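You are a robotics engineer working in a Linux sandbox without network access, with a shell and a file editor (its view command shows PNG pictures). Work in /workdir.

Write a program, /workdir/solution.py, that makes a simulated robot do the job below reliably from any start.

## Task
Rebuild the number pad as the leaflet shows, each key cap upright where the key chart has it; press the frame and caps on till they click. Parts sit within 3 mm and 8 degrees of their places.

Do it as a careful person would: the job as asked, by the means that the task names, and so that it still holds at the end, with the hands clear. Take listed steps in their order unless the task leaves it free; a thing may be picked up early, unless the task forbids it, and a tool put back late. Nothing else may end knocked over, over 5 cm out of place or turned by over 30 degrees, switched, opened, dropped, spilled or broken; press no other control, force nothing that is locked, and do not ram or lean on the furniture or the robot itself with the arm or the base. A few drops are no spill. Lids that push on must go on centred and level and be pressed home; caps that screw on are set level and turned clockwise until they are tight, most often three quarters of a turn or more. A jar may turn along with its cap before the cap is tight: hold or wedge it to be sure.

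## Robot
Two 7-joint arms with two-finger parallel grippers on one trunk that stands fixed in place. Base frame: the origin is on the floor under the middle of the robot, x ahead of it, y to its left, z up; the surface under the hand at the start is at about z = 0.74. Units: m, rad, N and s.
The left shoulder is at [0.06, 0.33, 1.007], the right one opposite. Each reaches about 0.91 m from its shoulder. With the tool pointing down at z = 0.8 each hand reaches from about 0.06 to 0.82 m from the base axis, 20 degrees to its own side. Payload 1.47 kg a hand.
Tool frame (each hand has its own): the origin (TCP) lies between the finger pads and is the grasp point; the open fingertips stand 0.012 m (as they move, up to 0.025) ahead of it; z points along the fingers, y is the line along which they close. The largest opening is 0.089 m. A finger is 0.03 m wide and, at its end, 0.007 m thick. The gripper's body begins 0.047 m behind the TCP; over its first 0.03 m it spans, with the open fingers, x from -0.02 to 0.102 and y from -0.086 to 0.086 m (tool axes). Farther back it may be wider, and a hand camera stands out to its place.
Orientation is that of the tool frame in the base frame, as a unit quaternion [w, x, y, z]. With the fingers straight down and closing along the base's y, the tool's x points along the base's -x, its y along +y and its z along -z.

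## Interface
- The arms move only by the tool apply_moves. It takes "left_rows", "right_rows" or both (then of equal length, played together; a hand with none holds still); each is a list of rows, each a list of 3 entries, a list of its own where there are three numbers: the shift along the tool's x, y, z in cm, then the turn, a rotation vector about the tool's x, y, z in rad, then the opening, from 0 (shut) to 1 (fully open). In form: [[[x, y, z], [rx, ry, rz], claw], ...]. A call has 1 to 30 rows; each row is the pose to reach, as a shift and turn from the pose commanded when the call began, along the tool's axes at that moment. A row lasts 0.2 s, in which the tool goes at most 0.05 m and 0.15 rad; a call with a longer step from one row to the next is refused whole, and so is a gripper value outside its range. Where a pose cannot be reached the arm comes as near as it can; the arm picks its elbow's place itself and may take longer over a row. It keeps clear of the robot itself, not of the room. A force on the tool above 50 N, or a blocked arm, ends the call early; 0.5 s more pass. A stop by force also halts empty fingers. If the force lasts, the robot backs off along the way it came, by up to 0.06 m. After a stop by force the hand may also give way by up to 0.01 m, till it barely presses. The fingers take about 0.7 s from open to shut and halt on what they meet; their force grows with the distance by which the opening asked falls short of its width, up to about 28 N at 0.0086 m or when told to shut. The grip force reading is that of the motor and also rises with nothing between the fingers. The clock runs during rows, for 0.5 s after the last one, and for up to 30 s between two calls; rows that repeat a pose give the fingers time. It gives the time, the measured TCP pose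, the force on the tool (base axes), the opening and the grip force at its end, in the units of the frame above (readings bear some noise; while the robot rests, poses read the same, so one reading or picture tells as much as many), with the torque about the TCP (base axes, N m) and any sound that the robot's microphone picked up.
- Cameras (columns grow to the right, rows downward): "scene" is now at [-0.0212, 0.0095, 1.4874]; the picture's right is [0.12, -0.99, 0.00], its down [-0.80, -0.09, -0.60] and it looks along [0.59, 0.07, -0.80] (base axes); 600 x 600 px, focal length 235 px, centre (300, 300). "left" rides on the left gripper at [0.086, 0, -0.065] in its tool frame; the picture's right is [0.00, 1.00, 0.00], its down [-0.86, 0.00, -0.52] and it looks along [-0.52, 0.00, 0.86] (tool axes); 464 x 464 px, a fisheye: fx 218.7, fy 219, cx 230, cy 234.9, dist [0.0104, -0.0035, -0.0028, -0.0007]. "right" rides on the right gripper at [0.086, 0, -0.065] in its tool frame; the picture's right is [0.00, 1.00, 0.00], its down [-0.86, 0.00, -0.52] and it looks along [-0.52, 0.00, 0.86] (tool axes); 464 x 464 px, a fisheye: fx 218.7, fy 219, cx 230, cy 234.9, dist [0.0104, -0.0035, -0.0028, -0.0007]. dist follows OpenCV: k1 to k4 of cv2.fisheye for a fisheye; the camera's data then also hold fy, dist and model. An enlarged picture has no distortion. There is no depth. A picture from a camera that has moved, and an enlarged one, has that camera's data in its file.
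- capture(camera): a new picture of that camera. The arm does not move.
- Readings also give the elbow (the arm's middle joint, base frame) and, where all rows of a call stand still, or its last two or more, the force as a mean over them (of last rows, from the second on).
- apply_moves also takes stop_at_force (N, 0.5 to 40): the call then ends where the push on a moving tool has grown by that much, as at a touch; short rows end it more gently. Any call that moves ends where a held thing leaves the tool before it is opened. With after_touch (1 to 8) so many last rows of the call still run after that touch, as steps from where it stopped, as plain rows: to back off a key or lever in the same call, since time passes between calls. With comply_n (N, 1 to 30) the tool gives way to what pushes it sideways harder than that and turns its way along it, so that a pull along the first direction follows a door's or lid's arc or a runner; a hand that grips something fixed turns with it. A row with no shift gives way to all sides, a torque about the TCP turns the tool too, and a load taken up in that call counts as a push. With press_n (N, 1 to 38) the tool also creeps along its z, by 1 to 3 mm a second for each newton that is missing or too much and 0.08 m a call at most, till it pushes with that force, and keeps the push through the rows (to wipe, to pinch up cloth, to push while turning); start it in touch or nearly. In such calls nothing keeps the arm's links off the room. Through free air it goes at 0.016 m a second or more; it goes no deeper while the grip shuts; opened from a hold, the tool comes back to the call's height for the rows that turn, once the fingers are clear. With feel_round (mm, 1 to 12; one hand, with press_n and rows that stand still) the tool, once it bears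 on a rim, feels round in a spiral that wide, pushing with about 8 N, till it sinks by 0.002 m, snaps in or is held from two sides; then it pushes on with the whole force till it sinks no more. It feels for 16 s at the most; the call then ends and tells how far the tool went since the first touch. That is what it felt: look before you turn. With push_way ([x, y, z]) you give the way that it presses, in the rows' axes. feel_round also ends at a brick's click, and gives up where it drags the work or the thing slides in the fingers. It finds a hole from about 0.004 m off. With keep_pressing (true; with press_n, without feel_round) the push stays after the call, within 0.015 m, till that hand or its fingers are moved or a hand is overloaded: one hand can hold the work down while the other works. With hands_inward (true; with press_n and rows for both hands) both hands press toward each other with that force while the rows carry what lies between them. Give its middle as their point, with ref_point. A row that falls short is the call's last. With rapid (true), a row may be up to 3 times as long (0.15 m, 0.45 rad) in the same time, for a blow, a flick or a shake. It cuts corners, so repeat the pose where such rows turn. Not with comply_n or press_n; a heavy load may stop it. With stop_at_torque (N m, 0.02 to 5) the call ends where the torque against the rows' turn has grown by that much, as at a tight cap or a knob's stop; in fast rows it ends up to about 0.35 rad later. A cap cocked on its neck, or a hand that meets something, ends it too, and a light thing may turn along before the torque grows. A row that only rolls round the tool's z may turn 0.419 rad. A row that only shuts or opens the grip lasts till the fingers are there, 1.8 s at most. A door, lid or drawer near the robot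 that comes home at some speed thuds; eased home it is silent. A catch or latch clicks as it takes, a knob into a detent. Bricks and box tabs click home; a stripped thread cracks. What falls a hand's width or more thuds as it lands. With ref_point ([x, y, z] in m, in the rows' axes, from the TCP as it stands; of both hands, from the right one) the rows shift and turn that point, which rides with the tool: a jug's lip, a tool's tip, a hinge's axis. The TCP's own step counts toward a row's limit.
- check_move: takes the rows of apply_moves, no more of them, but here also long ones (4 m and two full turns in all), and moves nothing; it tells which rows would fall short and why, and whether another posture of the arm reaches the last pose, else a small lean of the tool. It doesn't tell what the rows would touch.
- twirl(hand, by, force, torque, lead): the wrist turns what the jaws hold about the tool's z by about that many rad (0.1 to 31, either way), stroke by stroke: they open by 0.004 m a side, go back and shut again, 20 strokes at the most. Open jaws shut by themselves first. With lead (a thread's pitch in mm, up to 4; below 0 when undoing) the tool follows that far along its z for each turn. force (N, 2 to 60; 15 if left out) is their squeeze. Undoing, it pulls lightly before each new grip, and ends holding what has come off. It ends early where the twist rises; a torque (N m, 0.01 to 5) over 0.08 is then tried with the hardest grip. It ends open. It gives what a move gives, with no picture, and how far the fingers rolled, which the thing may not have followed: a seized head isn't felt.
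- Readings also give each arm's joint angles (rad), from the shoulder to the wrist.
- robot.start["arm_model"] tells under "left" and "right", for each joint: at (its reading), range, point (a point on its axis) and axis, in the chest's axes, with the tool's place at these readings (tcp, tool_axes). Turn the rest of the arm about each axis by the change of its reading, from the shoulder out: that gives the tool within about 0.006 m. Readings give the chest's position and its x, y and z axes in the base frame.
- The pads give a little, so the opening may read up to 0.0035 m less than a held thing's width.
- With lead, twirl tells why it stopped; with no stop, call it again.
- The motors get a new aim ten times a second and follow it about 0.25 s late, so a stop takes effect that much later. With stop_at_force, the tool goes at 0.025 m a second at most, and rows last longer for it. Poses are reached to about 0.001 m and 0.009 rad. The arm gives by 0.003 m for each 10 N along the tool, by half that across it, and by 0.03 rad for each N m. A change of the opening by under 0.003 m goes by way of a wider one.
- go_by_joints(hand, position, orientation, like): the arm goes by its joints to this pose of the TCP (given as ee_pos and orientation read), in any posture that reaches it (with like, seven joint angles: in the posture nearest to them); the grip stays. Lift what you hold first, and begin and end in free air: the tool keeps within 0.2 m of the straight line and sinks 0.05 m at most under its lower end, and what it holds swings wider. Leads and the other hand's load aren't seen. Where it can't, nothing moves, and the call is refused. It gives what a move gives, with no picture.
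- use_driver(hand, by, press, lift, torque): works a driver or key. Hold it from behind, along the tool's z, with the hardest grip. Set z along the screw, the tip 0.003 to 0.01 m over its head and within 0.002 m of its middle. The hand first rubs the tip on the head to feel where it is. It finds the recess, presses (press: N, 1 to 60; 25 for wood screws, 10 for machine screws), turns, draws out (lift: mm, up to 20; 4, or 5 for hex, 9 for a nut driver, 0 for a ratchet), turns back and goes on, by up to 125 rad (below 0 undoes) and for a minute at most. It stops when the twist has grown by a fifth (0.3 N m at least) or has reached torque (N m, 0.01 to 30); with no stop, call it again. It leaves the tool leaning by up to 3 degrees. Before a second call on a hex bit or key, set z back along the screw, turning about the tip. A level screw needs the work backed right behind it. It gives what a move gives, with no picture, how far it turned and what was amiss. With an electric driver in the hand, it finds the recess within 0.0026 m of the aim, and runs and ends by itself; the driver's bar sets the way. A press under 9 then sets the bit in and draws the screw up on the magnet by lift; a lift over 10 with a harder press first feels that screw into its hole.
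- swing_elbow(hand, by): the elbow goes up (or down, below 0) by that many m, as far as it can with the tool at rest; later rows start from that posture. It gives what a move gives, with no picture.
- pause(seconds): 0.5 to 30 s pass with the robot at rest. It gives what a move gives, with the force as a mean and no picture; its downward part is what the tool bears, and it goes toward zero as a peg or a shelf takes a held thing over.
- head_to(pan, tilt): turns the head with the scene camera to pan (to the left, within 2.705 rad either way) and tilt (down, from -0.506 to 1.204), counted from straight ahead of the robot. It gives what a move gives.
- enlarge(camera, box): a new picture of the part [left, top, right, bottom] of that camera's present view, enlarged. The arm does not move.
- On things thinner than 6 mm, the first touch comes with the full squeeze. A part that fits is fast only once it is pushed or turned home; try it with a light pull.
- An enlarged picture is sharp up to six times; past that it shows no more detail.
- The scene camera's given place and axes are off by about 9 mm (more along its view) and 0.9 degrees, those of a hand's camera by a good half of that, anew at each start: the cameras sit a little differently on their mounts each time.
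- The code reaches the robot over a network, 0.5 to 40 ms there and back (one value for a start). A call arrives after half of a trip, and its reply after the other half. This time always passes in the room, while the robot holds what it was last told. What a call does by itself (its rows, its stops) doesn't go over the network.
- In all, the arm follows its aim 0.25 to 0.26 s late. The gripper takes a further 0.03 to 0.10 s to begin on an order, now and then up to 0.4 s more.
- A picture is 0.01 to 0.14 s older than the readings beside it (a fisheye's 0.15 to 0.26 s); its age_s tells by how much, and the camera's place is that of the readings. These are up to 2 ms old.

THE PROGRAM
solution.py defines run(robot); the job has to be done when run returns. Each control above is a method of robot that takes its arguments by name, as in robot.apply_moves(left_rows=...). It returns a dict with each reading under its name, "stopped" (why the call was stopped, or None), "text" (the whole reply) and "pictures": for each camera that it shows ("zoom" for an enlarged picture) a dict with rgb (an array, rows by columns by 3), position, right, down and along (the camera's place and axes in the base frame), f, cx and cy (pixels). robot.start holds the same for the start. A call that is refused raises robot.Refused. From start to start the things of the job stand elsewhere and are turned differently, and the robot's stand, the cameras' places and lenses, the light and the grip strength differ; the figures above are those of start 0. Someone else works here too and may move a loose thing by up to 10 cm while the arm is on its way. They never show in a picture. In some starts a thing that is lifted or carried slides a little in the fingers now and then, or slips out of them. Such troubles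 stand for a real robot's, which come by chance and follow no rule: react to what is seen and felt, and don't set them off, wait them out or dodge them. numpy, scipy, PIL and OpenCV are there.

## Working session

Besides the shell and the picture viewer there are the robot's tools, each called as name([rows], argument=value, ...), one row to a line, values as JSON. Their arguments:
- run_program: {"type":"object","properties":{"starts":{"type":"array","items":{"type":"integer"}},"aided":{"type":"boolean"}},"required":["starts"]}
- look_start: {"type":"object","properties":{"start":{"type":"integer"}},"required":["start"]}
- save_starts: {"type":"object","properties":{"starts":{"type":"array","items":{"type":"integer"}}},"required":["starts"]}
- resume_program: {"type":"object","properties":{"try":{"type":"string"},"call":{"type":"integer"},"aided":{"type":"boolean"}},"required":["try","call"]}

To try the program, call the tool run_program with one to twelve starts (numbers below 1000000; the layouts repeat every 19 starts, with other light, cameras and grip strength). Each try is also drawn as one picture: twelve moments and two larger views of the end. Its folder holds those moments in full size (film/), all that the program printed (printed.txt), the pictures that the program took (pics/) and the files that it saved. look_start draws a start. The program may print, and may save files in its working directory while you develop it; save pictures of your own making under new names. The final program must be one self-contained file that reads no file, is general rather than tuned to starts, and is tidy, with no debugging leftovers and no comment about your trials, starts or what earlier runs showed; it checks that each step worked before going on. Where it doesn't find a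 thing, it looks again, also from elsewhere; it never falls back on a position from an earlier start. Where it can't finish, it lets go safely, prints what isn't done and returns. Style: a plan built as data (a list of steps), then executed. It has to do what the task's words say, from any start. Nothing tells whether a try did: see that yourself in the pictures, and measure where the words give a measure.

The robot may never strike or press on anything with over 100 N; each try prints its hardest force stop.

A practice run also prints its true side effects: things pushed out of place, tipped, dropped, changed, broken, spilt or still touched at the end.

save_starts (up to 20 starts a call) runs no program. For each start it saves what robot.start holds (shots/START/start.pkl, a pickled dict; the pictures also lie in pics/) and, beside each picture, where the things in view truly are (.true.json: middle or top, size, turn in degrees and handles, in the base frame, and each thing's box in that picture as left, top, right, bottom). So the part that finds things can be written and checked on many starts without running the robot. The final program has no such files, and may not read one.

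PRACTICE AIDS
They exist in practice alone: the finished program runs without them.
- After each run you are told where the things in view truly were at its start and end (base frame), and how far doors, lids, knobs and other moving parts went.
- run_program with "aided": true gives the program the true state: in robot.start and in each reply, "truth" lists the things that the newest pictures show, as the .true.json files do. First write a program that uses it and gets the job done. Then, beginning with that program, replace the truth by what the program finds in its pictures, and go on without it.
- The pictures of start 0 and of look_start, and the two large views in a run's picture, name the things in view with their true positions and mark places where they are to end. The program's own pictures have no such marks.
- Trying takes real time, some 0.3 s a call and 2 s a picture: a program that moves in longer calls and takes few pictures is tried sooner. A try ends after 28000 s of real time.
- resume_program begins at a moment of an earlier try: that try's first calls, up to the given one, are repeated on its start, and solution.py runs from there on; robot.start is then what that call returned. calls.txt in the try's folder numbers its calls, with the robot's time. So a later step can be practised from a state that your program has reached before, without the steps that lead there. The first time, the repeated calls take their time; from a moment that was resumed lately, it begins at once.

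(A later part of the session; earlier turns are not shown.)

```bash
cd /workdir; cut -c1-170 runs/017_start23/log.txt | awk 'NR<=150' | grep -v "rec \['7', '8'\].*grain" ; tail -1 runs/017_start23/log.txt
```

```text
  14.1 #9     rec ['case'] [596.6  -8.1] ('case', 1.87, array([-4.8, -0.6,  6.6, -0.4,  0.3,  0.1])) grain 2.99
  34.7 #25     apply_moves STOP stopped in row 15 (right hand): the force on the tool changed by as much as was asked; the commanded pose now  []
  53.9 #40     mount right [ 0.2  3.1 -4.7 -0.  -0.  -0. ] miss 0.85
  53.9 #40     mount right [ 0.2  3.3 -4.5  0.  -0.  -0. ] miss 0.79
  53.9 #40     mount right [-0.3  3.  -4.9 -0.1  0.1  0.1] miss 0.46
  67.0 #47     apply_moves STOP stopped in row 15 (left hand): the force on the tool changed by as much as was asked; the commanded pose now l []
  84.6 #62     mount left [-0.9 -7.9  1.6 -0.1 -0.2 -0.1] miss 0.53
  84.6 #62     mount left [-0.9 -8.1  1.6 -0.1 -0.2 -0.1] miss 0.66
  84.6 #62     mount left [-1.1 -7.1  1.2  0.  -0.2 -0.1] miss 0.49
  92.4 #68     rec ['case'] [600.3  -8. ] ('case', 1.87, array([ 3.6, -1.5,  0. ,  0. , -0. ,  0.2])) grain 2.97
  92.4 #69     rec ['board'] [616.3  84. ] ('board', 1.74, array([-2.6, -1.7, -0. , -0. ,  0. , -1. ])) grain 0.78
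  92.4 #70     rec ['frame'] [520.5 232.9] ('frame', 1.68, array([ 0.2,  1.8, -0. ,  0. , -0. ,  3. ])) grain 0.77
 128.3 #97 PICK board left cost 2.6 rank 0.0 final [614.7  86.6]
 136.8 #103     rec ['board'] [614.7  86.6] ('board', 1.68, array([-0.5, -2.6, -0. ,  0. , -0. , -0.1])) grain 0.46
 144.8 #109   picked True gap 58.8
 147.5 #113   pad share 0.85 [-1.3 -0.5 -0.  -0.   0.  -0.4] grain 1.12
 149.8 #116   grip share 0.95 [ 0.9 -0.6  0.8  0.1  0.9  0.2] gap 58.8
 152.8 #118     apply_moves STOP stopped in row 6 (left hand): the force on the tool changed by as much as was asked; the commanded pose now li []
 156.7 #123   grip share 0.96 [ 1.  -0.8  0.6 -0.1  0.4  0.3] gap 58.8
 159.8 #125     apply_moves STOP stopped in row 7 (left hand): the force on the tool changed by as much as was asked; the commanded pose now li []
 163.7 #130   grip share 0.99 [ 1.  -0.8  0.6 -0.   0.5  0.2] gap 58.8
 166.6 #132     apply_moves STOP stopped in row 6 (left hand): the force on the tool changed by as much as was asked; the commanded pose now li []
 168.9 #134 PRINT Trouble while trying to set the switch board on the case's pegs: board does not go onto its seat.
 168.9 #134 RECOVER
 171.1 #136   set down [540.  90.]
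 175.5 #139     apply_moves STOP stopped in row 7 (left hand): the force on the tool changed by as much as was asked; the commanded pose now li []
 187.0 #151     rec ['case'] [600.2  -7.4] ('case', 1.87, array([ 4.1, -1.4,  0. ,  0. , -0. ,  0.2])) grain 3.00
 187.0 #152     rec ['board'] [540.2  88.6] ('board', 1.75, array([-0.5,  1.8, -0. ,  0. ,  0. , -1.2])) grain 0.80
 187.0 #153     rec ['frame'] [520.4 233.5] ('frame', 1.68, array([ 0.4,  1.8, -0. ,  0. , -0. ,  3. ])) grain 0.77
 225.5 #181 PICK board right cost 1.5 rank 0.0 final [542.  89.]
 229.4 #185     rec ['board'] [542.  89.] ('board', 1.7, array([-0.9, -0.5, -0. , -0. , -0. , -0.2])) grain 0.47
 237.7 #191   picked True gap 58.7
 239.8 #194   pad share 1.00 [-1.5 -3.1 -0.  -0.  -0.  -0.3] grain 1.11
 242.1 #197   grip share 0.97 [-0.7  1.2 -0.4  0.2 -0.1 -0.3] gap 58.7
 246.3 #199     apply_moves STOP stopped in row 10 (right hand): the force on the tool changed by as much as was asked; the commanded pose now  []
 247.3 #200   inserted board True [-0.6  1.4 -0.   0.3 -0.2 -0.1]
 253.0 #207   home board True ('0.95', array([-0.3,  0.7, -0. , -0. ,  0. , -0.1]))
 253.0 #207 PICK frame left cost 1.1 rank 0.0 final [522.1 232.8]
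 263.4 #215     rec ['frame'] [522.1 232.8] ('frame', 1.71, array([ 0.1, -0.6, -0. ,  0. ,  0. , -0.1])) grain 0.56
 267.7 #220     align off [ 0.3  0.5 -1.1]
 274.2 #224   picked True gap 86.0
 277.4 #228   pad share 0.99 [ 0.8  0.1 -0.   0.   0.   0.2] grain 1.62
 279.5 #231   grip share 0.95 [ 1.  -0.5 -0.2  0.   0.3  0.2] gap 86.0
 284.4 #233     apply_moves   ['heard: snap']
 285.4 #234   inserted frame True [ 0.3 -0.  -0.1  0.1  0.3  0.1]
 292.3 #241   home frame True ('0.96', array([ 0. , -0.1, -0. ,  0. ,  0. ,  0.1]))
 292.3 #241 PICK 7 right cost 5.9 rank 1.2 stage [740.5 -18. ]
 314.5 #258   picked True gap 17.6
 314.5 #258   set down [690. 120.]
 326.2 #268 PICK 7 left cost 1.1 rank 0.0 final [690. 120.]
 344.6 #282     align off [-0.2 -0.   0.9]
 349.6 #286   picked True gap 15.8
 351.9 #289   grip share 0.90 [-0.5  1.  -0.2  0.5  0.7 -0.2] gap 15.8
 351.9 #290   pad share 0.91 [ 0.3  0.1  0.   0.  -0.   0.3] grain 1.21
 356.2 #292     apply_moves STOP stopped in row 13 (left hand): the force on the tool changed by as much as was asked; the commanded pose now l []
 357.3 #293   inserted 7 False [ 0.1  0.4  3.7  0.2  0.2 -0. ]
 366.5 #301     apply_moves   ['heard: snap']
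 367.4 #302   pressed 7 True
 369.3 #305   home 7 True ('1.00', array([-0.1, -0. , -0. ,  0. , -0. ,  0.6]))
 369.3 #305 PICK 8 right cost 1.1 rank 0.0 final [ 535.3 -153. ]
 383.4 #316     rec ['8', '9'] [ 535.3 -153. ] ('8', 1.14, array([-1. ,  0.8, -0. ,  0. , -0. , -0.3])) grain 0.16
 391.5 #322   picked True gap 16.0
 395.5 #326   grip share 0.90 [-0.4  0.7 -0.   0.5  0.8 -0.2] gap 16.0
 395.5 #327   pad share 0.99 [-0.8  0.  -0.   0.   0.  -0.4] grain 1.25
 399.5 #329     apply_moves STOP stopped in row 11 (right hand): the force on the tool changed by as much as was asked; the commanded pose now  []
 400.5 #330   inserted 8 False [ 0.   0.2  4.2  0.2  0.1 -0.3]
 409.6 #338     apply_moves   ['heard: snap']
 410.7 #339   pressed 8 True
 412.7 #342   home 8 True ('0.94', array([-0.3, -0. , -0. , -0. , -0. ,  1.4]))
 412.7 #342 PICK 9 right cost 0.3 rank 0.0 final [ 453.2 -152. ]
 418.7 #346     rec ['9', '4'] [ 453.2 -152. ] ('9', 1.15, array([ 1.8,  1.5, -0. ,  0. , -0. ,  0.1])) grain 0.16
 427.8 #354   picked True gap 16.2
 433.6 #358   grip share 0.92 [ 1.2  0.6 -0.1 -0.1  0.7  0.1] gap 16.2
 433.6 #359   pad share 0.96 [ 0.   0.2 -0.   0.   0.  -0. ] grain 1.13
 434.8 #360     align off [ 0.4  0.2 -0.7]
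 437.5 #361     apply_moves STOP stopped in row 11 (right hand): the force on the tool changed by as much as was asked; the commanded pose now  []
 438.5 #362   inserted 9 False [ 0.   0.   3.9 -0.1 -0.2 -0.1]
 448.3 #371     apply_moves   ['heard: snap']
 449.4 #372   pressed 9 True
 451.4 #375   home 9 True ('0.87', array([ 0.2, -0.4,  0. , -0. ,  0. ,  0.9]))
 451.4 #375 PICK 4 left cost 0.9 rank 0.0 final [676.  208.1]
 465.5 #385     rec ['4', '5'] [676.  208.1] ('4', 1.16, array([ 0.2, -0.1, -0. ,  0. , -0. ,  0.1])) grain 0.15
 472.8 #391   picked True gap 17.3
 476.5 #395   grip share 0.95 [ 0.7  0.9  0.3 -0.9  0.8 -0. ] gap 17.3
 476.5 #396   pad share 0.88 [0.1 0.2 0.  0.  0.  0.6] grain 1.19
 483.9 #401     apply_moves STOP stopped in row 12 (left hand): the force on the tool changed by as much as was asked; the commanded pose now l []
 484.9 #402   inserted 4 False [ 0.3 -0.1  1.   0.1 -0.1  0.1]
 494.4 #410     apply_moves   ['heard: snap']
 495.5 #411   pressed 4 True
 497.4 #414   home 4 True ('1.00', array([ 0.1, -0.2, -0. , -0. , -0. ,  1.9]))
 497.4 #414 PICK 5 right cost 0.9 rank 0.0 final [ 482.9 -249.1]
 508.3 #423     rec ['5', '6'] [ 482.9 -249.1] ('5', 1.14, array([ 2.7,  1.1, -0. ,  0. , -0. , -0.8])) grain 0.16
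 516.6 #429   picked True gap 17.6
 521.9 #433   grip share 0.98 [ 1.3  1.  -0.5  0.3  1.   0.1] gap 17.6
 521.9 #434   pad share 0.99 [-0.2  0.   0.  -0.   0.  -0.6] grain 0.90
 526.3 #436     apply_moves STOP stopped in row 13 (right hand): the force on the tool changed by as much as was asked; the commanded pose now  []
 527.3 #437   inserted 5 False [-0.1  0.8  1.6  0.  -0.3  0.1]
 536.7 #447     align off [0.9 0.1 0.1]
 539.1 #448     apply_moves   ['heard: snap']
 540.2 #449   pressed 5 True
 542.0 #452   home 5 True ('0.94', array([-0. , -0.1, -0. , -0. , -0. ,  0.8]))
 542.0 #452 PICK 6 right cost 0.3 rank 0.0 final [ 653.9 -288. ]
 546.7 #456     rec ['6', '1'] [ 653.9 -288. ] ('6', 1.16, array([ 2.4,  1.2, -0. ,  0. , -0. , -0.2])) grain 0.16
 554.9 #463   picked True gap 17.8
 559.5 #467   grip share 1.00 [ 1.1  1.  -0.5  0.6  0.7  0.4] gap 17.8
 559.5 #468   pad share 0.97 [ 0.2  0.2 -0.  -0.   0.  -0.1] grain 1.14
 566.4 #473     apply_moves STOP stopped in row 13 (right hand): the force on the tool changed by as much as was asked; the commanded pose now  []
 567.4 #474   inserted 6 False [ 0.   0.3  0.6  0.1  0.  -0.3]
 575.8 #482     apply_moves   ['heard: snap']
 576.7 #483   pressed 6 True
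 887.5 #750 END real 974 {'left': np.float64(0.7407999999999999), 'right': np.float64(0.7405999999999999)}
```

```bash
cd /workdir; cut -c1-170 runs/017_start28/log.txt | grep -n -A14 "PICK 7" | head -40; tail -1 runs/017_start28/log.txt
```

```text
51: 214.1 #179 PICK 7 right cost 3.5 rank 0.5 final [618.1 -64. ]
52- 228.3 #190     rec ['7', '8'] [618.1 -64. ] ('7', 1.17, array([ 1.7, -0.4, -0. ,  0. , -0. ,  1.4])) grain 0.17
53- 239.4 #200   picked False gap 29.9
54: 239.4 #200 PICK 7 right cost 2.9 rank 0.5 final [619.8 -63.6]
55- 245.4 #204     rec ['7', '8'] [619.8 -63.6] ('7', 1.17, array([-0. , -0.3, -0. ,  0. ,  0. , -0.8])) grain 0.18
56- 255.2 #212   picked False gap 30.0
57: 255.2 #212 PICK 7 right cost 3.3 rank 1.5 final [619.9 -63.9]
58- 257.1 #215     rec ['7', '8'] [619.9 -63.9] ('7', 1.16, array([ 0.1, -0. , -0. ,  0. , -0. ,  0.2])) grain 0.18
59- 259.4 #217     align off [-0.   0.1 -0.9]
60- 266.6 #223   picked False gap 24.8
61: 266.6 #223 PICK 7 right cost 3.3 rank 1.5 final [620.  -63.9]
62- 272.7 #227     rec ['7', '8'] [620.  -63.9] ('7', 1.17, array([ 0.2,  0.5, -0. ,  0. , -0. ,  0.4])) grain 0.17
63- 284.8 #238   picked False gap 24.6
64: 284.8 #238 PICK 7 right cost 3.2 rank 1.0 final [619.9 -63.3]
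65- 286.6 #241     rec ['7', '8'] [619.9 -63.3] ('7', 1.17, array([ 0.2,  0.3, -0. ,  0. , -0. , -0.2])) grain 0.18
66- 296.0 #249   picked False gap 24.7
67: 296.0 #249 PICK 7 right cost 3.0 rank 0.0 final [620. -63.]
68- 297.9 #252     rec ['7', '8'] [620. -63.] ('7', 1.17, array([-0.4, -0.5, -0. ,  0. , -0. ,  0.5])) grain 0.18
69- 307.6 #260   picked False gap 30.3
70- 307.6 #260 PRINT Trouble while trying to press on the cap 7: 7 could not be gripped.
71- 307.6 #260 RECOVER
72- 321.9 #273     rec ['case'] [429.  -11.1] ('case', 1.81, array([ 0.7,  0.4, -0. ,  0. ,  0. ,  4.1])) grain 1.45
73- 321.9 #274     rec ['7', '8'] [ 393.  -121.4] ('2', 1.07, array([  3.1,   5.4,   0. ,   0. ,   0. , 124.1])) grain 1.15
74- 321.9 #275     rec ['7', '8'] [ 623.7 -107.5] ('3', 1.09, array([-0.6,  4.9,  0. , -0. , -0. ,  3.5])) grain 0.66
75- 321.9 #276     rec ['7', '8'] [618.9 -67.7] ('7', 1.12, array([-0.5,  3.8,  0. , -0. , -0. , 23.7])) grain 0.65
76- 321.9 #277     rec ['7', '8'] [685.1 -26.1] ('5', 1.13, array([  -1.4,    3.9,    0. ,    0. ,    0. , -114. ])) grain 0.61
77- 321.9 #278     rec ['7', '8'] [639.9 -21.1] ('8', 1.14, array([  -1. ,    3.8,    0. ,    0. ,    0. , -111. ])) grain 0.56
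78- 321.9 #279     rec ['7', '8'] [575.1 -18.8] ('6', 1.11, array([  0.2,   3.1,   0. ,   0. ,   0. , 166.5])) grain 0.55
79- 321.9 #280     rec ['7', '8'] [712.2  72.2] ('4', 1.13, array([ -2.2,   2.2,  -0. ,   0. ,  -0. , 142.9])) grain 0.46
80- 321.9 #281     rec ['7', '8'] [704.6 410.6] None grain 0.38
81- 321.9 #282     rec ['7', '8'] [342.4 506.8] None grain 0.56
--
88: 354.5 #300 PICK 7 right cost 3.3 rank 1.0 final [618.3 -63.8]
89- 359.9 #305     rec ['7', '8'] [618.3 -63.8] ('7', 1.17, array([ 1.5, -0.8, -0. ,  0. ,  0. ,  0.7])) grain 0.18
90- 363.5 #308     align off [0.4 0.4 0.8]
91- 370.4 #314   picked False gap 24.5
92: 370.4 #314 PICK 7 right cost 3.9 rank 0.0 final [620. -64.]
93- 372.2 #317     rec ['7', '8'] [620. -64.] ('7', 1.17, array([-0.2, -0. , -0. ,  0. ,  0. , -0.1])) grain 0.18
94- 381.9 #325   picked False gap 30.0
95: 381.9 #325 PICK 7 right cost 3.9 rank 1.2 final [619.8 -64.1]
1679.3 #1417 END real 1605 {'left': np.float64(0.7406999999999999), 'right': np.float64(0.7534000000000001)}
```

```bash
cd /workdir && cat mk.sh && wc -l dev/p*.py dev/dbg.py && cat dev/p1.py dev/p2.py
```

```text
#!/bin/bash
cd /workdir; cat dev/p1.py dev/p2.py dev/p3.py dev/p4.py dev/p5.py dev/p6.py dev/p7.py "$@" > solution.py; python3 -c "import solution" && wc -l solution.py
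  135 dev/p1.py
  129 dev/p2.py
  231 dev/p3.py
  109 dev/p4.py
   79 dev/p5.py
  142 dev/p6.py
  394 dev/p7.py
   56 dev/dbg.py
 1275 total
"""Rebuilds the number pad: switch board onto the case, frame on top, then the thirteen key caps.

Everything is found with the hand cameras. Poses are 4 x 4 matrices in the base frame, lowered so
that the bench top is z = 0. A part's own frame has its origin under its middle and y toward NUM.
"""
import itertools
from collections import Counter, namedtuple
from functools import lru_cache

import cv2
import numpy as np
from numpy.linalg import inv, norm
from scipy import ndimage, optimize
from scipy.spatial.transform import Rotation

MM = 0.001
UP = np.array([0.0, 0.0, 1.0])
DOWN = np.diag([-1.0, 1.0, -1.0])  # tool axes with the fingers straight down


class Trouble(Exception):
    """A step did not come out as it should have."""


# ---------------------------------------------------------------------------------------- geometry

def pose(place=(0, 0, 0), axes=None):
    matrix = np.eye(4)
    matrix[:3, 3] = place
    if axes is not None:
        matrix[:3, :3] = axes
    return matrix


def turn(*vector):
    return cv2.Rodrigues(np.array(vector, float))[0]


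def turn_of(matrix):
    return Rotation.from_matrix(matrix[:3, :3]).as_rotvec()


def lying(x, y, yaw, z=0.0):
    return pose((x, y, z), turn(0, 0, yaw))


def raised(matrix, by):
    return pose(UP * by) @ matrix


def backed(tool, height):
    """The tool drawn back along its fingers till it stands that much higher."""
    return tool @ pose(UP * height / tool[2, 2])


def mapped(matrix, points):
    return points @ matrix[:3, :3].T + matrix[:3, 3]


def heading(vector):
    return np.arctan2(vector[1], vector[0])


def wrap(angle):
    return (angle + np.pi) % (2 * np.pi) - np.pi


def unit(vectors):
    return vectors / (norm(vectors, axis=-1, keepdims=True) + 1e-12)


def apart(one, other):
    """Distance and angle between two poses."""
    between = inv(one) @ other
    return norm(between[:3, 3]), norm(turn_of(between))


def tool_at(x, y, z, lean_x, lean_y, yaw):
    """The tool pointing down, rolled by yaw and then leaned about the base's x and y."""
    return pose((x, y, z), turn(lean_x, lean_y, 0) @ turn(0, 0, yaw) @ DOWN)


def tool_numbers(tool):
    """The inverse of tool_at."""
    axis = np.cross(-UP, tool[:3, 2])
    lean = unit(axis) * np.arctan2(norm(axis), -tool[2, 2])
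    return np.r_[tool[:3, 3], lean[:2], heading(-turn(*-lean) @ tool[:3, 0])]


def tool_way(start, goal, step, swing=0.12):
    """Poses along the straight way to the goal, no farther apart than step and swing."""
    first = tool_numbers(start)
    change = tool_numbers(goal) - first
    change[5] = wrap(change[5])
    count = int(max(norm(change[:3]) / step, norm(change[3:]) / swing)) + 1
    return [tool_at(*first + change * (i + 1) / count) for i in range(count)]


def box(width, length, bottom, top, x=0.0, y=0.0):
    """Lower and upper corner of a box whose measures are given in mm."""
    return np.array([[x - width / 2, y - length / 2, bottom], [x + width / 2, y + length / 2, top]]) * MM


def widened(block, by):
    return block + np.outer([-by, by], [1, 1, 0])


def corners(block):
    return np.array(list(itertools.product(*block.T)))


def skin(blocks):
    """Points spread over the faces of the boxes."""
    points = []
    for low, high in blocks:
        counts = np.clip((high - low) // (5 * MM) + 2, 2, np.maximum(7, (high - low) // (12 * MM))).astype(int)
        grid = np.stack(np.meshgrid(*map(np.linspace, low, high, counts)), -1).reshape(-1, 3)
        points.append(grid[((grid == low) | (grid == high)).any(1)])
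    return np.vstack(points)


def distance_to(points, frame, block):
    """How near the points come to a box that stands in that frame."""
    local = mapped(inv(frame), points)
    return norm(local - np.clip(local, *block), axis=1).min()


def hidden(points, eye, frame, blocks):
    """Which points the boxes, standing in that frame, hide from the eye."""
    start = mapped(inv(frame), eye)
    way = (mapped(inv(frame), points) - start)[:, None, None] + 1e-9
    cuts = (np.array(blocks) - start) / way
    enters, leaves = cuts.min(2).max(2), cuts.max(2).min(2)
    return ((enters < leaves) & (enters > 0) & (enters < 1 - 1.2 * MM / norm(way[:, 0], axis=2))).any(1)



# ------------------------------------------------------------------------------------------ shapes

MAT, CREAM, BROWN, STEEL = (100, 148, 128), (220, 218, 195), (112, 80, 64), (170, 170, 170)
SLATE, BLACK, WHITE = (72, 72, 78), (35, 35, 35), (235, 235, 228)

LEGENDS = {  # outlines in tenths of a mm: x y x y ..., with a slash between rings
    "7": "-14 -34 -15 -23 -10 -6 12 33 8 35 -26 36 -27 45 -25 47 26 46 26 33 6 -1 -1 -32",
    "8": "-3 12 6 13 11 20 10 32 2 37 -7 35 -12 27 -10 17/-5 -26 7 -24 12 -16 12 -4 3 3 -8 2 -14 -7 -13 -18/-3 -35"
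         " -22 -28 -27 -21 -29 -12 -25 -1 -15 8 -25 20 -24 35 -15 43 0 46 15 43 24 34 24 19 14 8 24 -2 27 -14 24 "
         "-23 18 -30",
    "9": "-2 3 6 5 13 15 10 29 1 36 -11 31 -14 20 -11 10/-4 -35 -19 -30 -26 -19 -17 -16 -6 -24 2 -24 10 -16 13 -2 "
         "9 0 -4 -6 -16 -3 -24 5 -27 22 -25 32 -19 40 1 46 13 43 21 35 26 22 27 3 23 -17 18 -26 8 -33/26 -55 23 "
         "-57 -26 -56 -28 -51 -24 -48 21 -49",
    "4": "-16 -7 6 -5 6 29 0 25 -17 -1/10 -35 7 -32 5 -19 -29 -17 -31 -8 2 43 6 46 17 47 21 42 20 -3 24 -7 30 -8 "
         "32 -14 30 -17 22 -19 19 -34",
    "5": "-18 -31 -26 -23 -28 -16 -18 -14 -9 -22 2 -24 10 -18 13 -6 9 3 2 7 -16 2 -26 4 -23 45 22 46 24 41 21 36 "
         "-9 36 -12 18 -10 16 -1 18 12 17 22 10 28 -5 24 -22 16 -30 7 -34 -5 -35",
    "6": "-1 -25 7 -23 13 -10 10 1 1 6 -8 3 -13 -5 -10 -18/0 -35 -13 -32 -22 -23 -26 -12 -28 8 -25 24 -18 37 -9 44"
         " 4 46 18 41 24 30 13 28 6 35 -3 35 -11 27 -14 12 -11 10 3 16 14 14 25 3 27 -11 19 -29/27 -54 23 -58 -25 "
         "-57 -28 -52 -23 -48 24 -49",
    "1": "26 -35 -26 -33 -25 -25 -10 -25 -6 -20 -5 30 -10 32 -22 25 -26 26 -24 34 -6 46 5 46 9 44 8 -21 12 -25 27 "
         "-26",
    "2": "23 -35 -29 -33 -26 -18 5 12 11 21 9 30 1 35 -8 34 -15 25 -26 26 -23 37 -14 44 9 45 19 40 24 33 25 20 21 "
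         "11 -11 -19 -7 -23 23 -24 26 -27",
    "3": "-8 -34 -21 -29 -29 -14 -17 -12 -4 -24 3 -23 10 -19 12 -13 10 -5 4 0 -8 2 -9 9 7 15 11 28 6 34 0 36 -8 34"
         " -16 26 -25 27 -27 31 -16 43 4 46 18 41 24 33 24 19 12 7 24 -4 26 -17 22 -26 14 -32",
    "0": "-2 -25 8 -18 12 3 10 29 1 36 -10 31 -14 15 -13 -14 -8 -23/-4 -35 -15 -31 -23 -22 -27 -9 -28 11 -21 37 "
         "-12 44 0 46 14 42 21 34 25 20 26 0 22 -18 16 -28 6 -34",
    "+": "-4 -25 -8 -21 -9 2 -34 5 -36 16 -32 19 -10 20 -7 45 4 47 8 43 8 21 33 18 35 7 32 4 9 3 7 -21 5 -24",
    "DEL": "-41 -7 -33 -6 -27 2 -29 13 -38 18 -45 14 -45 -4/52 -13 26 -12 27 24 34 22 35 -5 52 -7 54 -10/-11 -13 -12"
           " 23 17 24 16 19 -3 16 -1 9 14 9 16 4 -1 2 -4 -4 0 -7 17 -8 18 -13/-52 -13 -52 23 -36 25 -24 20 -18 7 -23"
           " -8 -31 -13",
    "ENTER": "113 11 117 8 135 8 141 14 141 21 134 27 115 27/-6 -27 -9 24 -13 27 -27 28 -29 35 -25 38 25 37 26 28 11 "
             "27 7 24 6 -24 3 -28/-38 -26 -54 -26 -78 14 -81 -25 -85 -28 -92 -26 -92 37 -76 36 -51 -4 -49 35 -45 38 "
             "-38 37/101 -27 98 -23 99 36 138 37 150 32 155 23 156 15 144 -3 156 -27 144 -27 128 -4 117 -3 112 -6 111 "
             "-26/86 -27 35 -26 36 37 76 38 86 36 86 30 82 27 49 25 51 12 81 10 84 3 80 0 52 0 48 -4 48 -12 53 -17 85 "
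             "-18 88 -21/-105 -27 -156 -26 -156 37 -109 38 -105 36 -108 28 -142 26 -141 12 -112 11 -107 6 -111 1 -139 "
             "0 -143 -3 -143 -12 -139 -17 -105 -18 -103 -21",
}


class Shape:
    """What a part looks like: coloured boxes, the outlines that show clearly, and a printed legend.

    Pictures are compared with it in the plane at the height face, within its window.
    """

    def __init__(self, face, window, boxes, outlines, holes=(), legend="", ink=BLACK):
        self.face, self.window = face * MM, np.array(window) * MM
        self.boxes, self.outlines, self.holes, self.ink = boxes, outlines, holes, ink
        self.legend = [np.array(ring.split(), float).reshape(-1, 2) * 0.1 * MM for ring in legend.split("/") if ring]
        self.blocks = np.array([block for block, _ in boxes if block[1, 2] > block[0, 2]])
        self.bounds = np.array([self.blocks[:, 0].min(0), self.blocks[:, 1].max(0)])
        self.size = self.bounds[1] - self.bounds[0]
        self.skin = skin([self.bounds])

    def carrying(self, other, offset):
        """This shape with another one standing on it."""
        return Shape(max(self.face, other.face + offset[2] if not other.legend else 0) / MM, self.window / MM,
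                     self.boxes + [(block + offset, colour) for block, colour in other.boxes],
                     self.outlines + [block + offset for block in other.outlines],
                     [*self.holes, *(block + offset for block in other.holes)])

    def edges(self, eye):
        """Points on the edges that stand out when seen from there, and the level direction across each."""
        points, across = [], []
        for (low, high), outward in [(block, 1) for block in self.outlines] + [(block, -1) for block in self.holes]:
            for axis, side in itertools.product((0, 1), (-1, 1)):
                normal, along = np.eye(3)[axis] * side, np.eye(3)[1 - axis]
                middle = (low + high + normal * (high - low)) / 2
                middle[2] = low[2] if outward * normal @ (eye - middle) > 0 else high[2]
                half = max(0.33 * (high - low) @ along, (high - low) @ along / 2 - 7 * MM)
                spots = np.linspace(-half, half, int(np.clip(half / 2 / MM, 10 if self.legend else 3, 24)))
                points += list(middle + np.outer(spots, along))
                across += [normal] * len(spots)
        return np.array(points), np.array(across)

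    def drawn(self, eye, scale):
        """The window as it would look from there, in pixels of that size."""
        size = np.round(self.window / scale).astype(int)
        picture = np.full((3 * size[1], 3 * size[0], 3), MAT, np.uint8)

        def pixels(points):
            flat = eye + (points - eye) * (self.face - eye[2]) / (points[:, 2:] - eye[2])
            return np.round(3 * (flat[:, :2] / scale + size / 2) - 0.5).astype(np.int32)

        for block, colour in sorted(self.boxes[-1:] if self.legend else self.boxes, key=lambda item: item[0][1, 2]):
            outline = pixels(corners(block))
            cv2.fillConvexPoly(picture, cv2.convexHull(outline), np.multiply(colour, 0.7).tolist())
            cv2.fillConvexPoly(picture, cv2.convexHull(outline[1::2].copy()), colour)
        if self.legend:
            cv2.fillPoly(picture, [pixels(np.insert(ring, 2, self.face, 1)) for ring in self.legend], self.ink)
        return cv2.GaussianBlur(cv2.resize(picture, size, interpolation=cv2.INTER_AREA).astype(np.float32), (0, 0), 0.7)


def cap_shape(key, colour=CREAM, ink=BLACK, width=18):
    skirt, top = box(width, 18, 0, 4.5), box(width - 3.9, 14.1, 13, 13)
    return Shape(13, (width - 5, 13), [(skirt, colour), (box(width - 3.9, 14.1, 0, 13), colour)], [skirt, top],
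                 legend=LEGENDS[key], ink=ink)


CHART = [["7", "8", "9"], ["4", "5", "6"], ["1", "2", "3"], ["0", "+", "DEL"], ["ENTER"]]
STEMS = {key: (19.6 * (column - (len(keys) - 1) / 2), 58.3 - 29.64 * row)
         for row, keys in enumerate(CHART) for column, key in enumerate(keys)}
PLATE = box(52.1, 136.2, 17.7, 17.7, y=-2.1)
LABEL = box(45.9, 13.9, 25, 25, y=81)
COLLARS = [box(7.6, 6.5, 11.5, 11.5, *stem) for stem in STEMS.values()]

SHAPES = {
    "case": Shape(17.7, (96, 198), [(box(86, 188, 0, 17.6), BROWN), (PLATE, STEEL),
                                    (box(27, 5, 17.7, 17.7, y=-84.6), (175, 155, 130))],
                  [box(85.4, 187, 0, 17.2), PLATE]),
    "board": Shape(8, (69, 170), [(box(59, 160, 0, 5.2), SLATE), *((collar, WHITE) for collar in COLLARS),
                                  *((box(14, 14, 5.2, 11, *stem), BLACK) for stem in STEMS.values()),
                                  *((box(4.4, 4.4, 11, 18, *stem), CREAM) for stem in STEMS.values())],
                   [box(58.6, 159.5, 0, 5.2), *COLLARS]),
    "frame": Shape(12.8, (96, 198), [(box(12.2, 188.2, 0, 12.8, x=-37), CREAM), (box(12.2, 188.2, 0, 12.8, x=37), CREAM),
                                     (box(62, 23.2, 0, 12.8, y=-82.5), CREAM), (box(62, 25.1, 0, 12.8, y=81.55), CREAM),
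                                     (box(54, 23, 12.8, 24.9, y=81), CREAM), (LABEL, (140, 115, 100))],
                   [box(86.2, 188.2, 0, 12.8), LABEL], [box(61.8, 139.9, 0, 12.8, y=-0.95)]),
    **{key: cap_shape(key) for key in "7894561230"},
    "+": cap_shape("+", (120, 122, 132), WHITE),
    "DEL": cap_shape("DEL", (190, 45, 48), WHITE),
    "ENTER": cap_shape("ENTER", (230, 125, 50), WHITE, width=57),
}
SEATS = {"board": np.array([0, 0, 18]) * MM, "frame": np.array([0, 0, 18]) * MM,
         **{key: np.array([*stem, 31]) * MM for key, stem in STEMS.items()}}
```

```bash
cd /workdir && cat dev/p3.py dev/p4.py
```

```text
# ------------------------------------------------------------------------------------------- hands

BENCH_LEVEL = 0.74  # roughly; each hand then feels for it
OPEN = 0.0884
REACH = 0.636  # shoulder to wrist, a little short of a straight arm
WRIST_RANGE = 2.98


def tip_length(gap):
    """How far the fingertips stand ahead of the TCP: they swing forward as they close."""
    return np.interp(gap, np.array([0, 8, 18, 27, 40, 62, 75, 88.4]) * MM,
                     np.array([23.7, 24.5, 24.9, 24.6, 23.7, 20.2, 16.8, 12]) * MM)


def gripper_blocks(gap):
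    """Fingers, links and body as boxes in the tool frame."""
    half, tip = gap / 2 / MM, tip_length(gap) / MM
    blocks = [box(40, 2 * max(60, half + 42), -77, -45), box(76, 124, -150, -70), box(110, 110, -300, -150)]
    for side in (-1, 1):
        blocks += [box(30, 7, tip - 20, tip, y=side * (half + 3.5)),
                   box(30, 14, tip - 42, tip - 20, y=side * (half + 7)),
                   box(36, 38, -45, tip - 42, y=side * (half + 14))]
    return blocks


@lru_cache
def gripper_skin(gap):
    return skin(gripper_blocks(gap) + [box(32, 36, -100, -47, x=86)])


def camera_pose(picture):
    axes = np.array([picture["right"], picture["down"], picture["along"]], float).T
    return pose(picture["position"], Rotation.from_matrix(axes).as_matrix())


class Hand:
    """One arm with its gripper and camera."""

    def __init__(self, robot, side):
        self.robot, self.side = robot, side
        self.sign = 1 if side == "left" else -1
        self.level = BENCH_LEVEL
        self.opening = OPEN
        self.held = self.grip = None  # the shape in the fingers and its pose in the tool frame
        self.clicks = 0
        self.settled = True
        self.read(robot.start)
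        self.aim = self.tool
        self.lens = robot.start["pictures"][side]
        self.given_mount = self.mount = inv(self.reading) @ camera_pose(self.lens)
        self.rest = tool_at(0.28, 0.27 * self.sign, 0.46, 0, 0, np.pi)

        model = robot.start["arm_model"][side]
        chest = raised(pose(robot.start["chest position"], np.transpose(robot.start["chest axes"])), -BENCH_LEVEL)
        self.pivots = mapped(chest, np.array(model["point"]))
        self.axes = unit(np.array(model["axis"]) @ chest[:3, :3].T)
        self.model_joints = np.array(model["at"])
        self.model_tool = chest @ pose(model["tcp"], Rotation.from_matrix(np.transpose(model["tool_axes"])).as_matrix())
        self.shoulder = self.pivots[1]

    def read(self, reply):
        w, x, y, z = reply[f"{self.side}_orientation"]
        self.reading = pose(reply[f"{self.side}_ee_pos"], Rotation.from_quat([x, y, z, w]).as_matrix())
        self.gap = reply[f"{self.side}_finger_gap"]
        self.joints = np.array(reply[f"{self.side}_joint angles"])
        self.clicks += any(line.startswith("heard") and "snap" in line for line in reply["text"].splitlines())
        return reply

    @property
    def tool(self):
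        return raised(self.reading, -self.level)

    @property
    def resting(self):
        return apart(self.tool, self.rest)[0] < 0.02

    def forward(self, joints):
        """The tool's pose at these joint angles, with a point on each joint's axis and its direction."""
        matrix, pivots, axes = np.eye(4), [], []
        for pivot, axis, angle in zip(self.pivots, self.axes, joints - self.model_joints):
            pivots.append(mapped(matrix, pivot))
            axes.append(matrix[:3, :3] @ axis)
            rotation = turn(*axis * angle)
            matrix = matrix @ pose(pivot - rotation @ pivot, rotation)
        return matrix @ self.model_tool, np.array(pivots), np.array(axes)

    def stretch(self, tool):
        """Distance from the shoulder to the wrist with the tool at that pose."""
        out = tool[:3, 3] - 0.247 * tool[:3, 2] - self.shoulder
        return norm(out - 0.076 * unit(out - out @ tool[:3, 2] * tool[:3, 2]))

    def reaches(self, tool, spare=0.0):
        """Whether the arm can take this pose, away from its own base and from the other hand."""
        if (self.stretch(tool) > REACH - spare or norm(tool[:2, 3] - self.shoulder[:2]) < 0.22
                or norm(tool[:2, 3] - self.rest[:2, 3] * [1, -1]) < 0.17):
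            return False
        joints = self.posture(tool)
        return joints is not None and abs(joints[6]) < WRIST_RANGE

    def within_reach(self, tool, inward=0.0):
        """The pose drawn toward the shoulder by that much, and farther if the arm is too short for it."""
        way = unit((self.shoulder - tool[:3, 3]) * [1, 1, 0])
        nearer = [pose(way * by) @ tool for by in np.arange(inward, 0.3, 0.005)]
        return next((tool for tool in nearer if self.stretch(tool) <= REACH), nearer[-1])

    def skin(self):
        """Points on the hand and on what it holds, in the tool frame."""
        own = gripper_skin(round(self.gap, 3))
        return own if self.held is None else np.vstack([own, mapped(self.grip, self.held.skin)])

    def screens(self):
        """What the hand puts in the way of its own camera."""
        own = [(self.tool, gripper_blocks(self.gap))]
        return own if self.held is None else own + [(self.tool @ self.grip, self.held.blocks)]

    def posture(self, tool):
        """Joint angles for that pose with the elbow up and a little inward, away from the room; or None."""
        out = tool[:3, 3] - 0.247 * tool[:3, 2] - self.shoulder
        twist = np.clip(3.3 * (0.36 - norm(out[:2])), -0.5, 0.4)
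        joints = np.array([-self.sign * heading(out) - twist, 2.5 * (norm(out[:2]) - 0.4), twist, 1.8, 0, 1.1, 0])
        free = [0, 1, 3, 4, 5]
        for _ in range(25):
            now, pivots, axes = self.forward(joints)
            miss = np.r_[tool[:3, 3] - now[:3, 3], 0.3 * np.cross(now[:3, 2], tool[:3, 2])]
            if norm(miss) < 0.2 * MM:
                joints[6] = turn_of(tool @ inv(now)) @ axes[6]
                return joints
            swing = axes - np.outer(axes @ now[:3, 2], now[:3, 2])
            effect = np.c_[np.cross(axes, now[:3, 3] - pivots), 0.3 * swing][free]
            step = np.linalg.lstsq(effect.T, miss, rcond=None)[0]
            joints[free] += step / max(1, np.abs(step).max() / 0.4)
        return None

    def hop(self, goal, joints):
        """Goes to the goal by its joints, into that posture."""
        x, y, z, w = Rotation.from_matrix(goal[:3, :3]).as_quat().tolist()
        reply = self.read(self.robot.go_by_joints(hand=self.side, position=(goal[:3, 3] + UP * self.level).tolist(),
                                                  orientation=[w, x, y, z], like=joints.tolist()))
        self.aim, self.settled = (self.tool if reply["stopped"] else goal), False
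        if reply["stopped"]:
            raise Trouble(f"the {self.side} arm {reply['stopped']}")

    def move(self, goal, step=0.04, opening=None, stop=None):
        """Goes straight to the goal in rows of that length. Tells whether it got there."""
        self.opening = self.opening if opening is None else min(opening, OPEN)
        self.settled = False
        guard = {} if stop is None else {"stop_at_force": stop}
        way = tool_way(self.aim, goal, step)
        for first in range(0, len(way), 30):
            stage = way[first:first + 30]
            rows = [[(row[:3, 3] * 100).tolist(), turn_of(row).tolist(), float(self.opening / OPEN)]
                    for row in inv(self.aim) @ stage]
            reply = self.read(self.robot.apply_moves(**{f"{self.side}_rows": rows}, **guard))
            distance, angle = apart(stage[-1], self.tool)
            if reply["stopped"] or distance > 6 * MM or angle > 0.05:
                self.aim = self.tool
                return False
            off = inv(stage[-1]) @ self.tool  # the motors' aim lies between what was asked and what is read
            self.aim = stage[-1] @ pose(off[:3, 3] / 2, turn(*turn_of(off) / 2))
        return True

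    def go(self, goal, **how):
        if not self.move(goal, **how):
            raise Trouble(f"the {self.side} hand did not get to where it was going")

    def align(self, goal, within=0.55 * MM):
        """Goes to a near goal and corrects for the friction in the joints."""
        for _ in range(4):
            self.go(goal, step=8 * MM)
            if norm((self.tool - goal)[:2, 3]) < within and abs((self.tool - goal)[2, 3]) < 2 * within:
                break

    def set_fingers(self, opening):
        self.move(self.aim, opening=opening)
        self.settle()

    def settle(self):
        if not self.settled:
            self.read(self.robot.pause(seconds=0.5))
            self.settled = True

    def photograph(self, points):
        """An enlarged picture that shows these points."""
        self.settle()
        local = mapped(inv(self.tool @ self.mount), points)
        angles = np.minimum(np.arctan2(norm(local[:, :2], axis=1), local[:, 2]), 0.98)
        pixels = unit(local[:, :2]) * angles[:, None] * self.lens["f"] + [self.lens["cx"], self.lens["cy"]]
        size = self.lens["rgb"].shape[0]
        half = np.clip(np.ptp(pixels, axis=0).max() / 2 + 4, size / 12, size / 3)
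        middle = np.clip((pixels.min(0) + pixels.max(0)) / 2, half, size - half)
        reply = self.robot.enlarge(camera=self.side, box=np.r_[middle - half, middle + half].tolist())
        return View(self, reply["pictures"]["zoom"])


class View:
    """An enlarged picture together with the state of the hand that took it."""

    def __init__(self, hand, picture):
        self.hand, self.gap = hand, hand.gap
        self.rgb = picture["rgb"].astype(np.float32)
        self.focus, self.centre = picture["f"], np.array([picture["cx"], picture["cy"]])
        self.reading = hand.reading.copy()  # the camera's axes are given more finely than the tool's
        self.reading[:3, :3] = (camera_pose(picture) @ inv(hand.given_mount))[:3, :3]

    @property
    def tool(self):
        return raised(self.reading, -self.hand.level)

    @property
    def camera(self):
        return self.tool @ self.hand.mount

    def grain(self, frame):
        """How wide a pixel is at the frame's origin."""
        return max((inv(self.camera) @ frame)[2, 3], 0.05) / self.focus

    def colours(self, points):
        """The colours seen at a grid of points; NaN outside the picture."""
        local = mapped(inv(self.camera), points)
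        pixels = (local[..., :2] / np.maximum(local[..., 2:], 1e-6) * self.focus + self.centre).astype(np.float32)
        return cv2.remap(self.rgb, np.clip(pixels, -9, 9999), None, cv2.INTER_CUBIC, borderValue=(np.nan,) * 3)


    def plan(self, frame, size, scale):
        """The picture laid out flat on the frame's xy plane: size pixels of that scale round its origin."""
        local = inv(self.camera) @ frame @ pose([*((1 - size) / 2 * scale), 0], np.eye(3) * scale)
        lens = np.array([[self.focus, 0, self.centre[0]], [0, self.focus, self.centre[1]], [0, 0, 1]])
        smooth = cv2.blur(self.rgb, (int(scale / self.grain(frame)) // 2 * 2 + 1,) * 2)
        return cv2.warpPerspective(smooth, lens @ local[:3, [0, 1, 3]], size, borderValue=cv2.mean(self.rgb),
                                   flags=cv2.INTER_LINEAR | cv2.WARP_INVERSE_MAP)


# ------------------------------------------------------------------------------------------ vision

ON_BENCH = np.array([5 * MM, 5 * MM, 0.01 * MM, 1e-4, 1e-4, 0.2])  # how far each of six freedoms may stray
ANYHOW = np.array([0.02, 0.02, 0.02, 0.1, 0.1, 0.2])
VIVID = 3 * np.eye(3) - 2 / 3  # hue tells more than brightness
ALL_ROUND = np.radians(np.arange(0, 360, 9))
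NEARLY = np.radians([-6, -3, 0, 3, 6])

Match = namedtuple("Match", "score name place")


def likeness(picture, pattern):
    """Normalised correlation of the logarithms of the colours, for each place of the pattern in the picture."""
    picture, pattern = (cv2.transform(np.log(colours + 25), VIVID) for colours in (picture, pattern))
    picture, pattern = picture - picture.mean((0, 1)), pattern - pattern.mean((0, 1))
    rows, columns = pattern.shape[:2]
    sums, squares = (cv2.blur(layer, (columns, rows), anchor=(0, 0))[:1 - rows, :1 - columns]
                     for layer in (picture, picture ** 2))
    spread = np.maximum(squares - sums ** 2, 0).mean(2) + 0.002
    return cv2.matchTemplate(picture, pattern, cv2.TM_CCORR) / pattern.size / np.sqrt(spread * pattern.var())


def search(view, shapes, guess, span, turns, scale):
    """The best match within span of the guess for each of the named shapes and turns, best first."""
    found, margin = [], int(span / scale)
    for angle in turns:
        frame, plans = guess @ lying(0, 0, angle), {}
        for name, shape in shapes.items():
            pattern = shape.drawn(mapped(inv(frame), view.camera[:3, 3]), scale)
            size = (pattern.shape[1] + 2 * margin, pattern.shape[0] + 2 * margin)
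            if size not in plans:
                plans[size] = view.plan(frame @ pose(UP * shape.face), np.array(size), scale)
            _, best, _, where = cv2.minMaxLoc(likeness(plans[size], pattern))
            found.append(Match(best, name, frame @ pose([*(np.subtract(where, margin) * scale), 0])))
    return sorted(found, key=lambda match: -match.score)


def fit(view, shape, guess, reach, freedom=ON_BENCH, screens=()):
    """Moves the shape till its edges lie on those in the picture.

    Gives the pose and the share of the unhidden edges that agree with it. Screens are (frame, boxes) in the way.
    """
    eye = view.camera[:3, 3]
    points, across = shape.edges(mapped(inv(guess), eye))
    seen = ~hidden(mapped(guess, points), eye, guess, shape.blocks)
    for frame, blocks in screens:
        seen &= ~hidden(mapped(guess, points), eye, frame, blocks)
    points, across = points[seen], across[seen]
    fine = 0.3 * MM + 0.6 * view.grain(guess)
    change, found, steps = np.zeros(6), guess, np.linspace(-1.5, 1.5, 31)
    for width in [*np.geomspace(max(reach, fine), fine, 5), fine] if len(points) > 15 else []:
        profiles = view.colours(mapped(found, points[:, None] + across[:, None] * steps[:, None] * 1.5 * width))
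        slopes = norm(ndimage.gaussian_filter1d(profiles, 1.5, axis=1, order=1), axis=2)
        inside = np.isfinite(slopes).all(1)
        slopes = np.nan_to_num(slopes) * inside[:, None]
        peaks = (slopes >= ndimage.maximum_filter1d(slopes, 3, axis=1)) * slopes * np.exp(-steps ** 2)
        peak = peaks[:, 1:-1].argmax(1) + 1
        before, at, after = (slopes[np.arange(len(peak)), peak + i] for i in (-1, 0, 1))
        offsets = (steps[peak] + 0.05 * (after - before) / np.maximum(2 * at - before - after, 1e-3)) * 1.5 * width
        strong = np.minimum(at / 1.0, 1) * (peaks[:, 1:-1].max(1) > 0)
        normals = unit(np.cross(np.cross(UP, across), points - mapped(inv(found), eye)))
        effect = np.c_[normals, np.cross(points, normals)]
        misses = np.clip(offsets, -3 * width, 3 * width) * (normals * across).sum(1)
        step = np.zeros(6)
        for loose in (1.0, 0.6, 0.4):
            weights = strong / (1 + ((misses - effect @ step) / (loose * width)) ** 2) ** 2 / (1.5 * fine) ** 2
            step = np.linalg.solve(effect.T * weights @ effect + np.diag(freedom ** -2),
                                   effect.T * weights @ misses - change / freedom ** 2)
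        change += step
        found = guess @ pose(change[:3], turn(*change[3:]))
        share = (strong * (np.abs(misses - effect @ step) < fine)).sum() / max(inside.sum(), 16)
    return (found, share) if len(points) > 15 else (guess, 0.0)


def recognise(view, shapes, guess, span, turns, freedom=ON_BENCH, screens=()):
    """Which of the shapes lies near the guess, and exactly where; None if none of them does."""
    printed = all(shape.legend for shape in shapes.values())
    scale = 0.4 * MM if printed else 1.5 * MM
    rough, tried, fitted = search(view, shapes, guess, span, turns, scale), [], []
    for score, name, place in rough:
        if score < max(rough[0].score - 0.15, 0.3) or len(tried) == 6:
            break
        if not any(name == other.name and apart(place, other.place)[1] < 0.6 for other in tried):
            tried.append(Match(score, name, place))
            place, share = fit(view, shapes[name], place, 2.5 * scale, freedom, screens)
            score = search(view, {name: shapes[name]}, place, 0.6 * scale, [0], scale / 2)[0].score
            if share > 0.55 and score > (0.75 if printed else 0.4):
                fitted.append(Match(score + share * (0.2 if printed else 1), name, place))
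    return max(fitted, key=lambda match: match.score, default=None)


def mount_from(hand, views, places):
    """The camera's true place on the hand, the case's pose and the worst miss, from where views show the case."""
    marks = corners(box(70, 160, 17.7, 17.7))[::2]
    rays = np.array([mapped(inv(view.camera) @ found, marks) for view, found in zip(views, places)])

    def mount(numbers):
        return hand.given_mount @ pose(numbers[:3], turn(*numbers[3:6]))

    def misses(numbers):
        placed = np.array([mapped(inv(view.tool @ mount(numbers)) @ lying(*numbers[6:]), marks) for view in views])
        across = (unit(placed) - unit(rays)) * norm(rays, axis=2, keepdims=True)
        return np.r_[across.ravel() / (0.3 * MM), numbers[:3] / 0.01, numbers[3:6] / 0.01]

    start = np.r_[np.zeros(6), places[0][:2, 3], heading(places[0][:, 0])]
    best = optimize.least_squares(misses, start, x_scale=0.01, loss="soft_l1")
    return mount(best.x), lying(*best.x[6:]), np.abs(best.fun[:-6]).max() * 0.3 * MM
```

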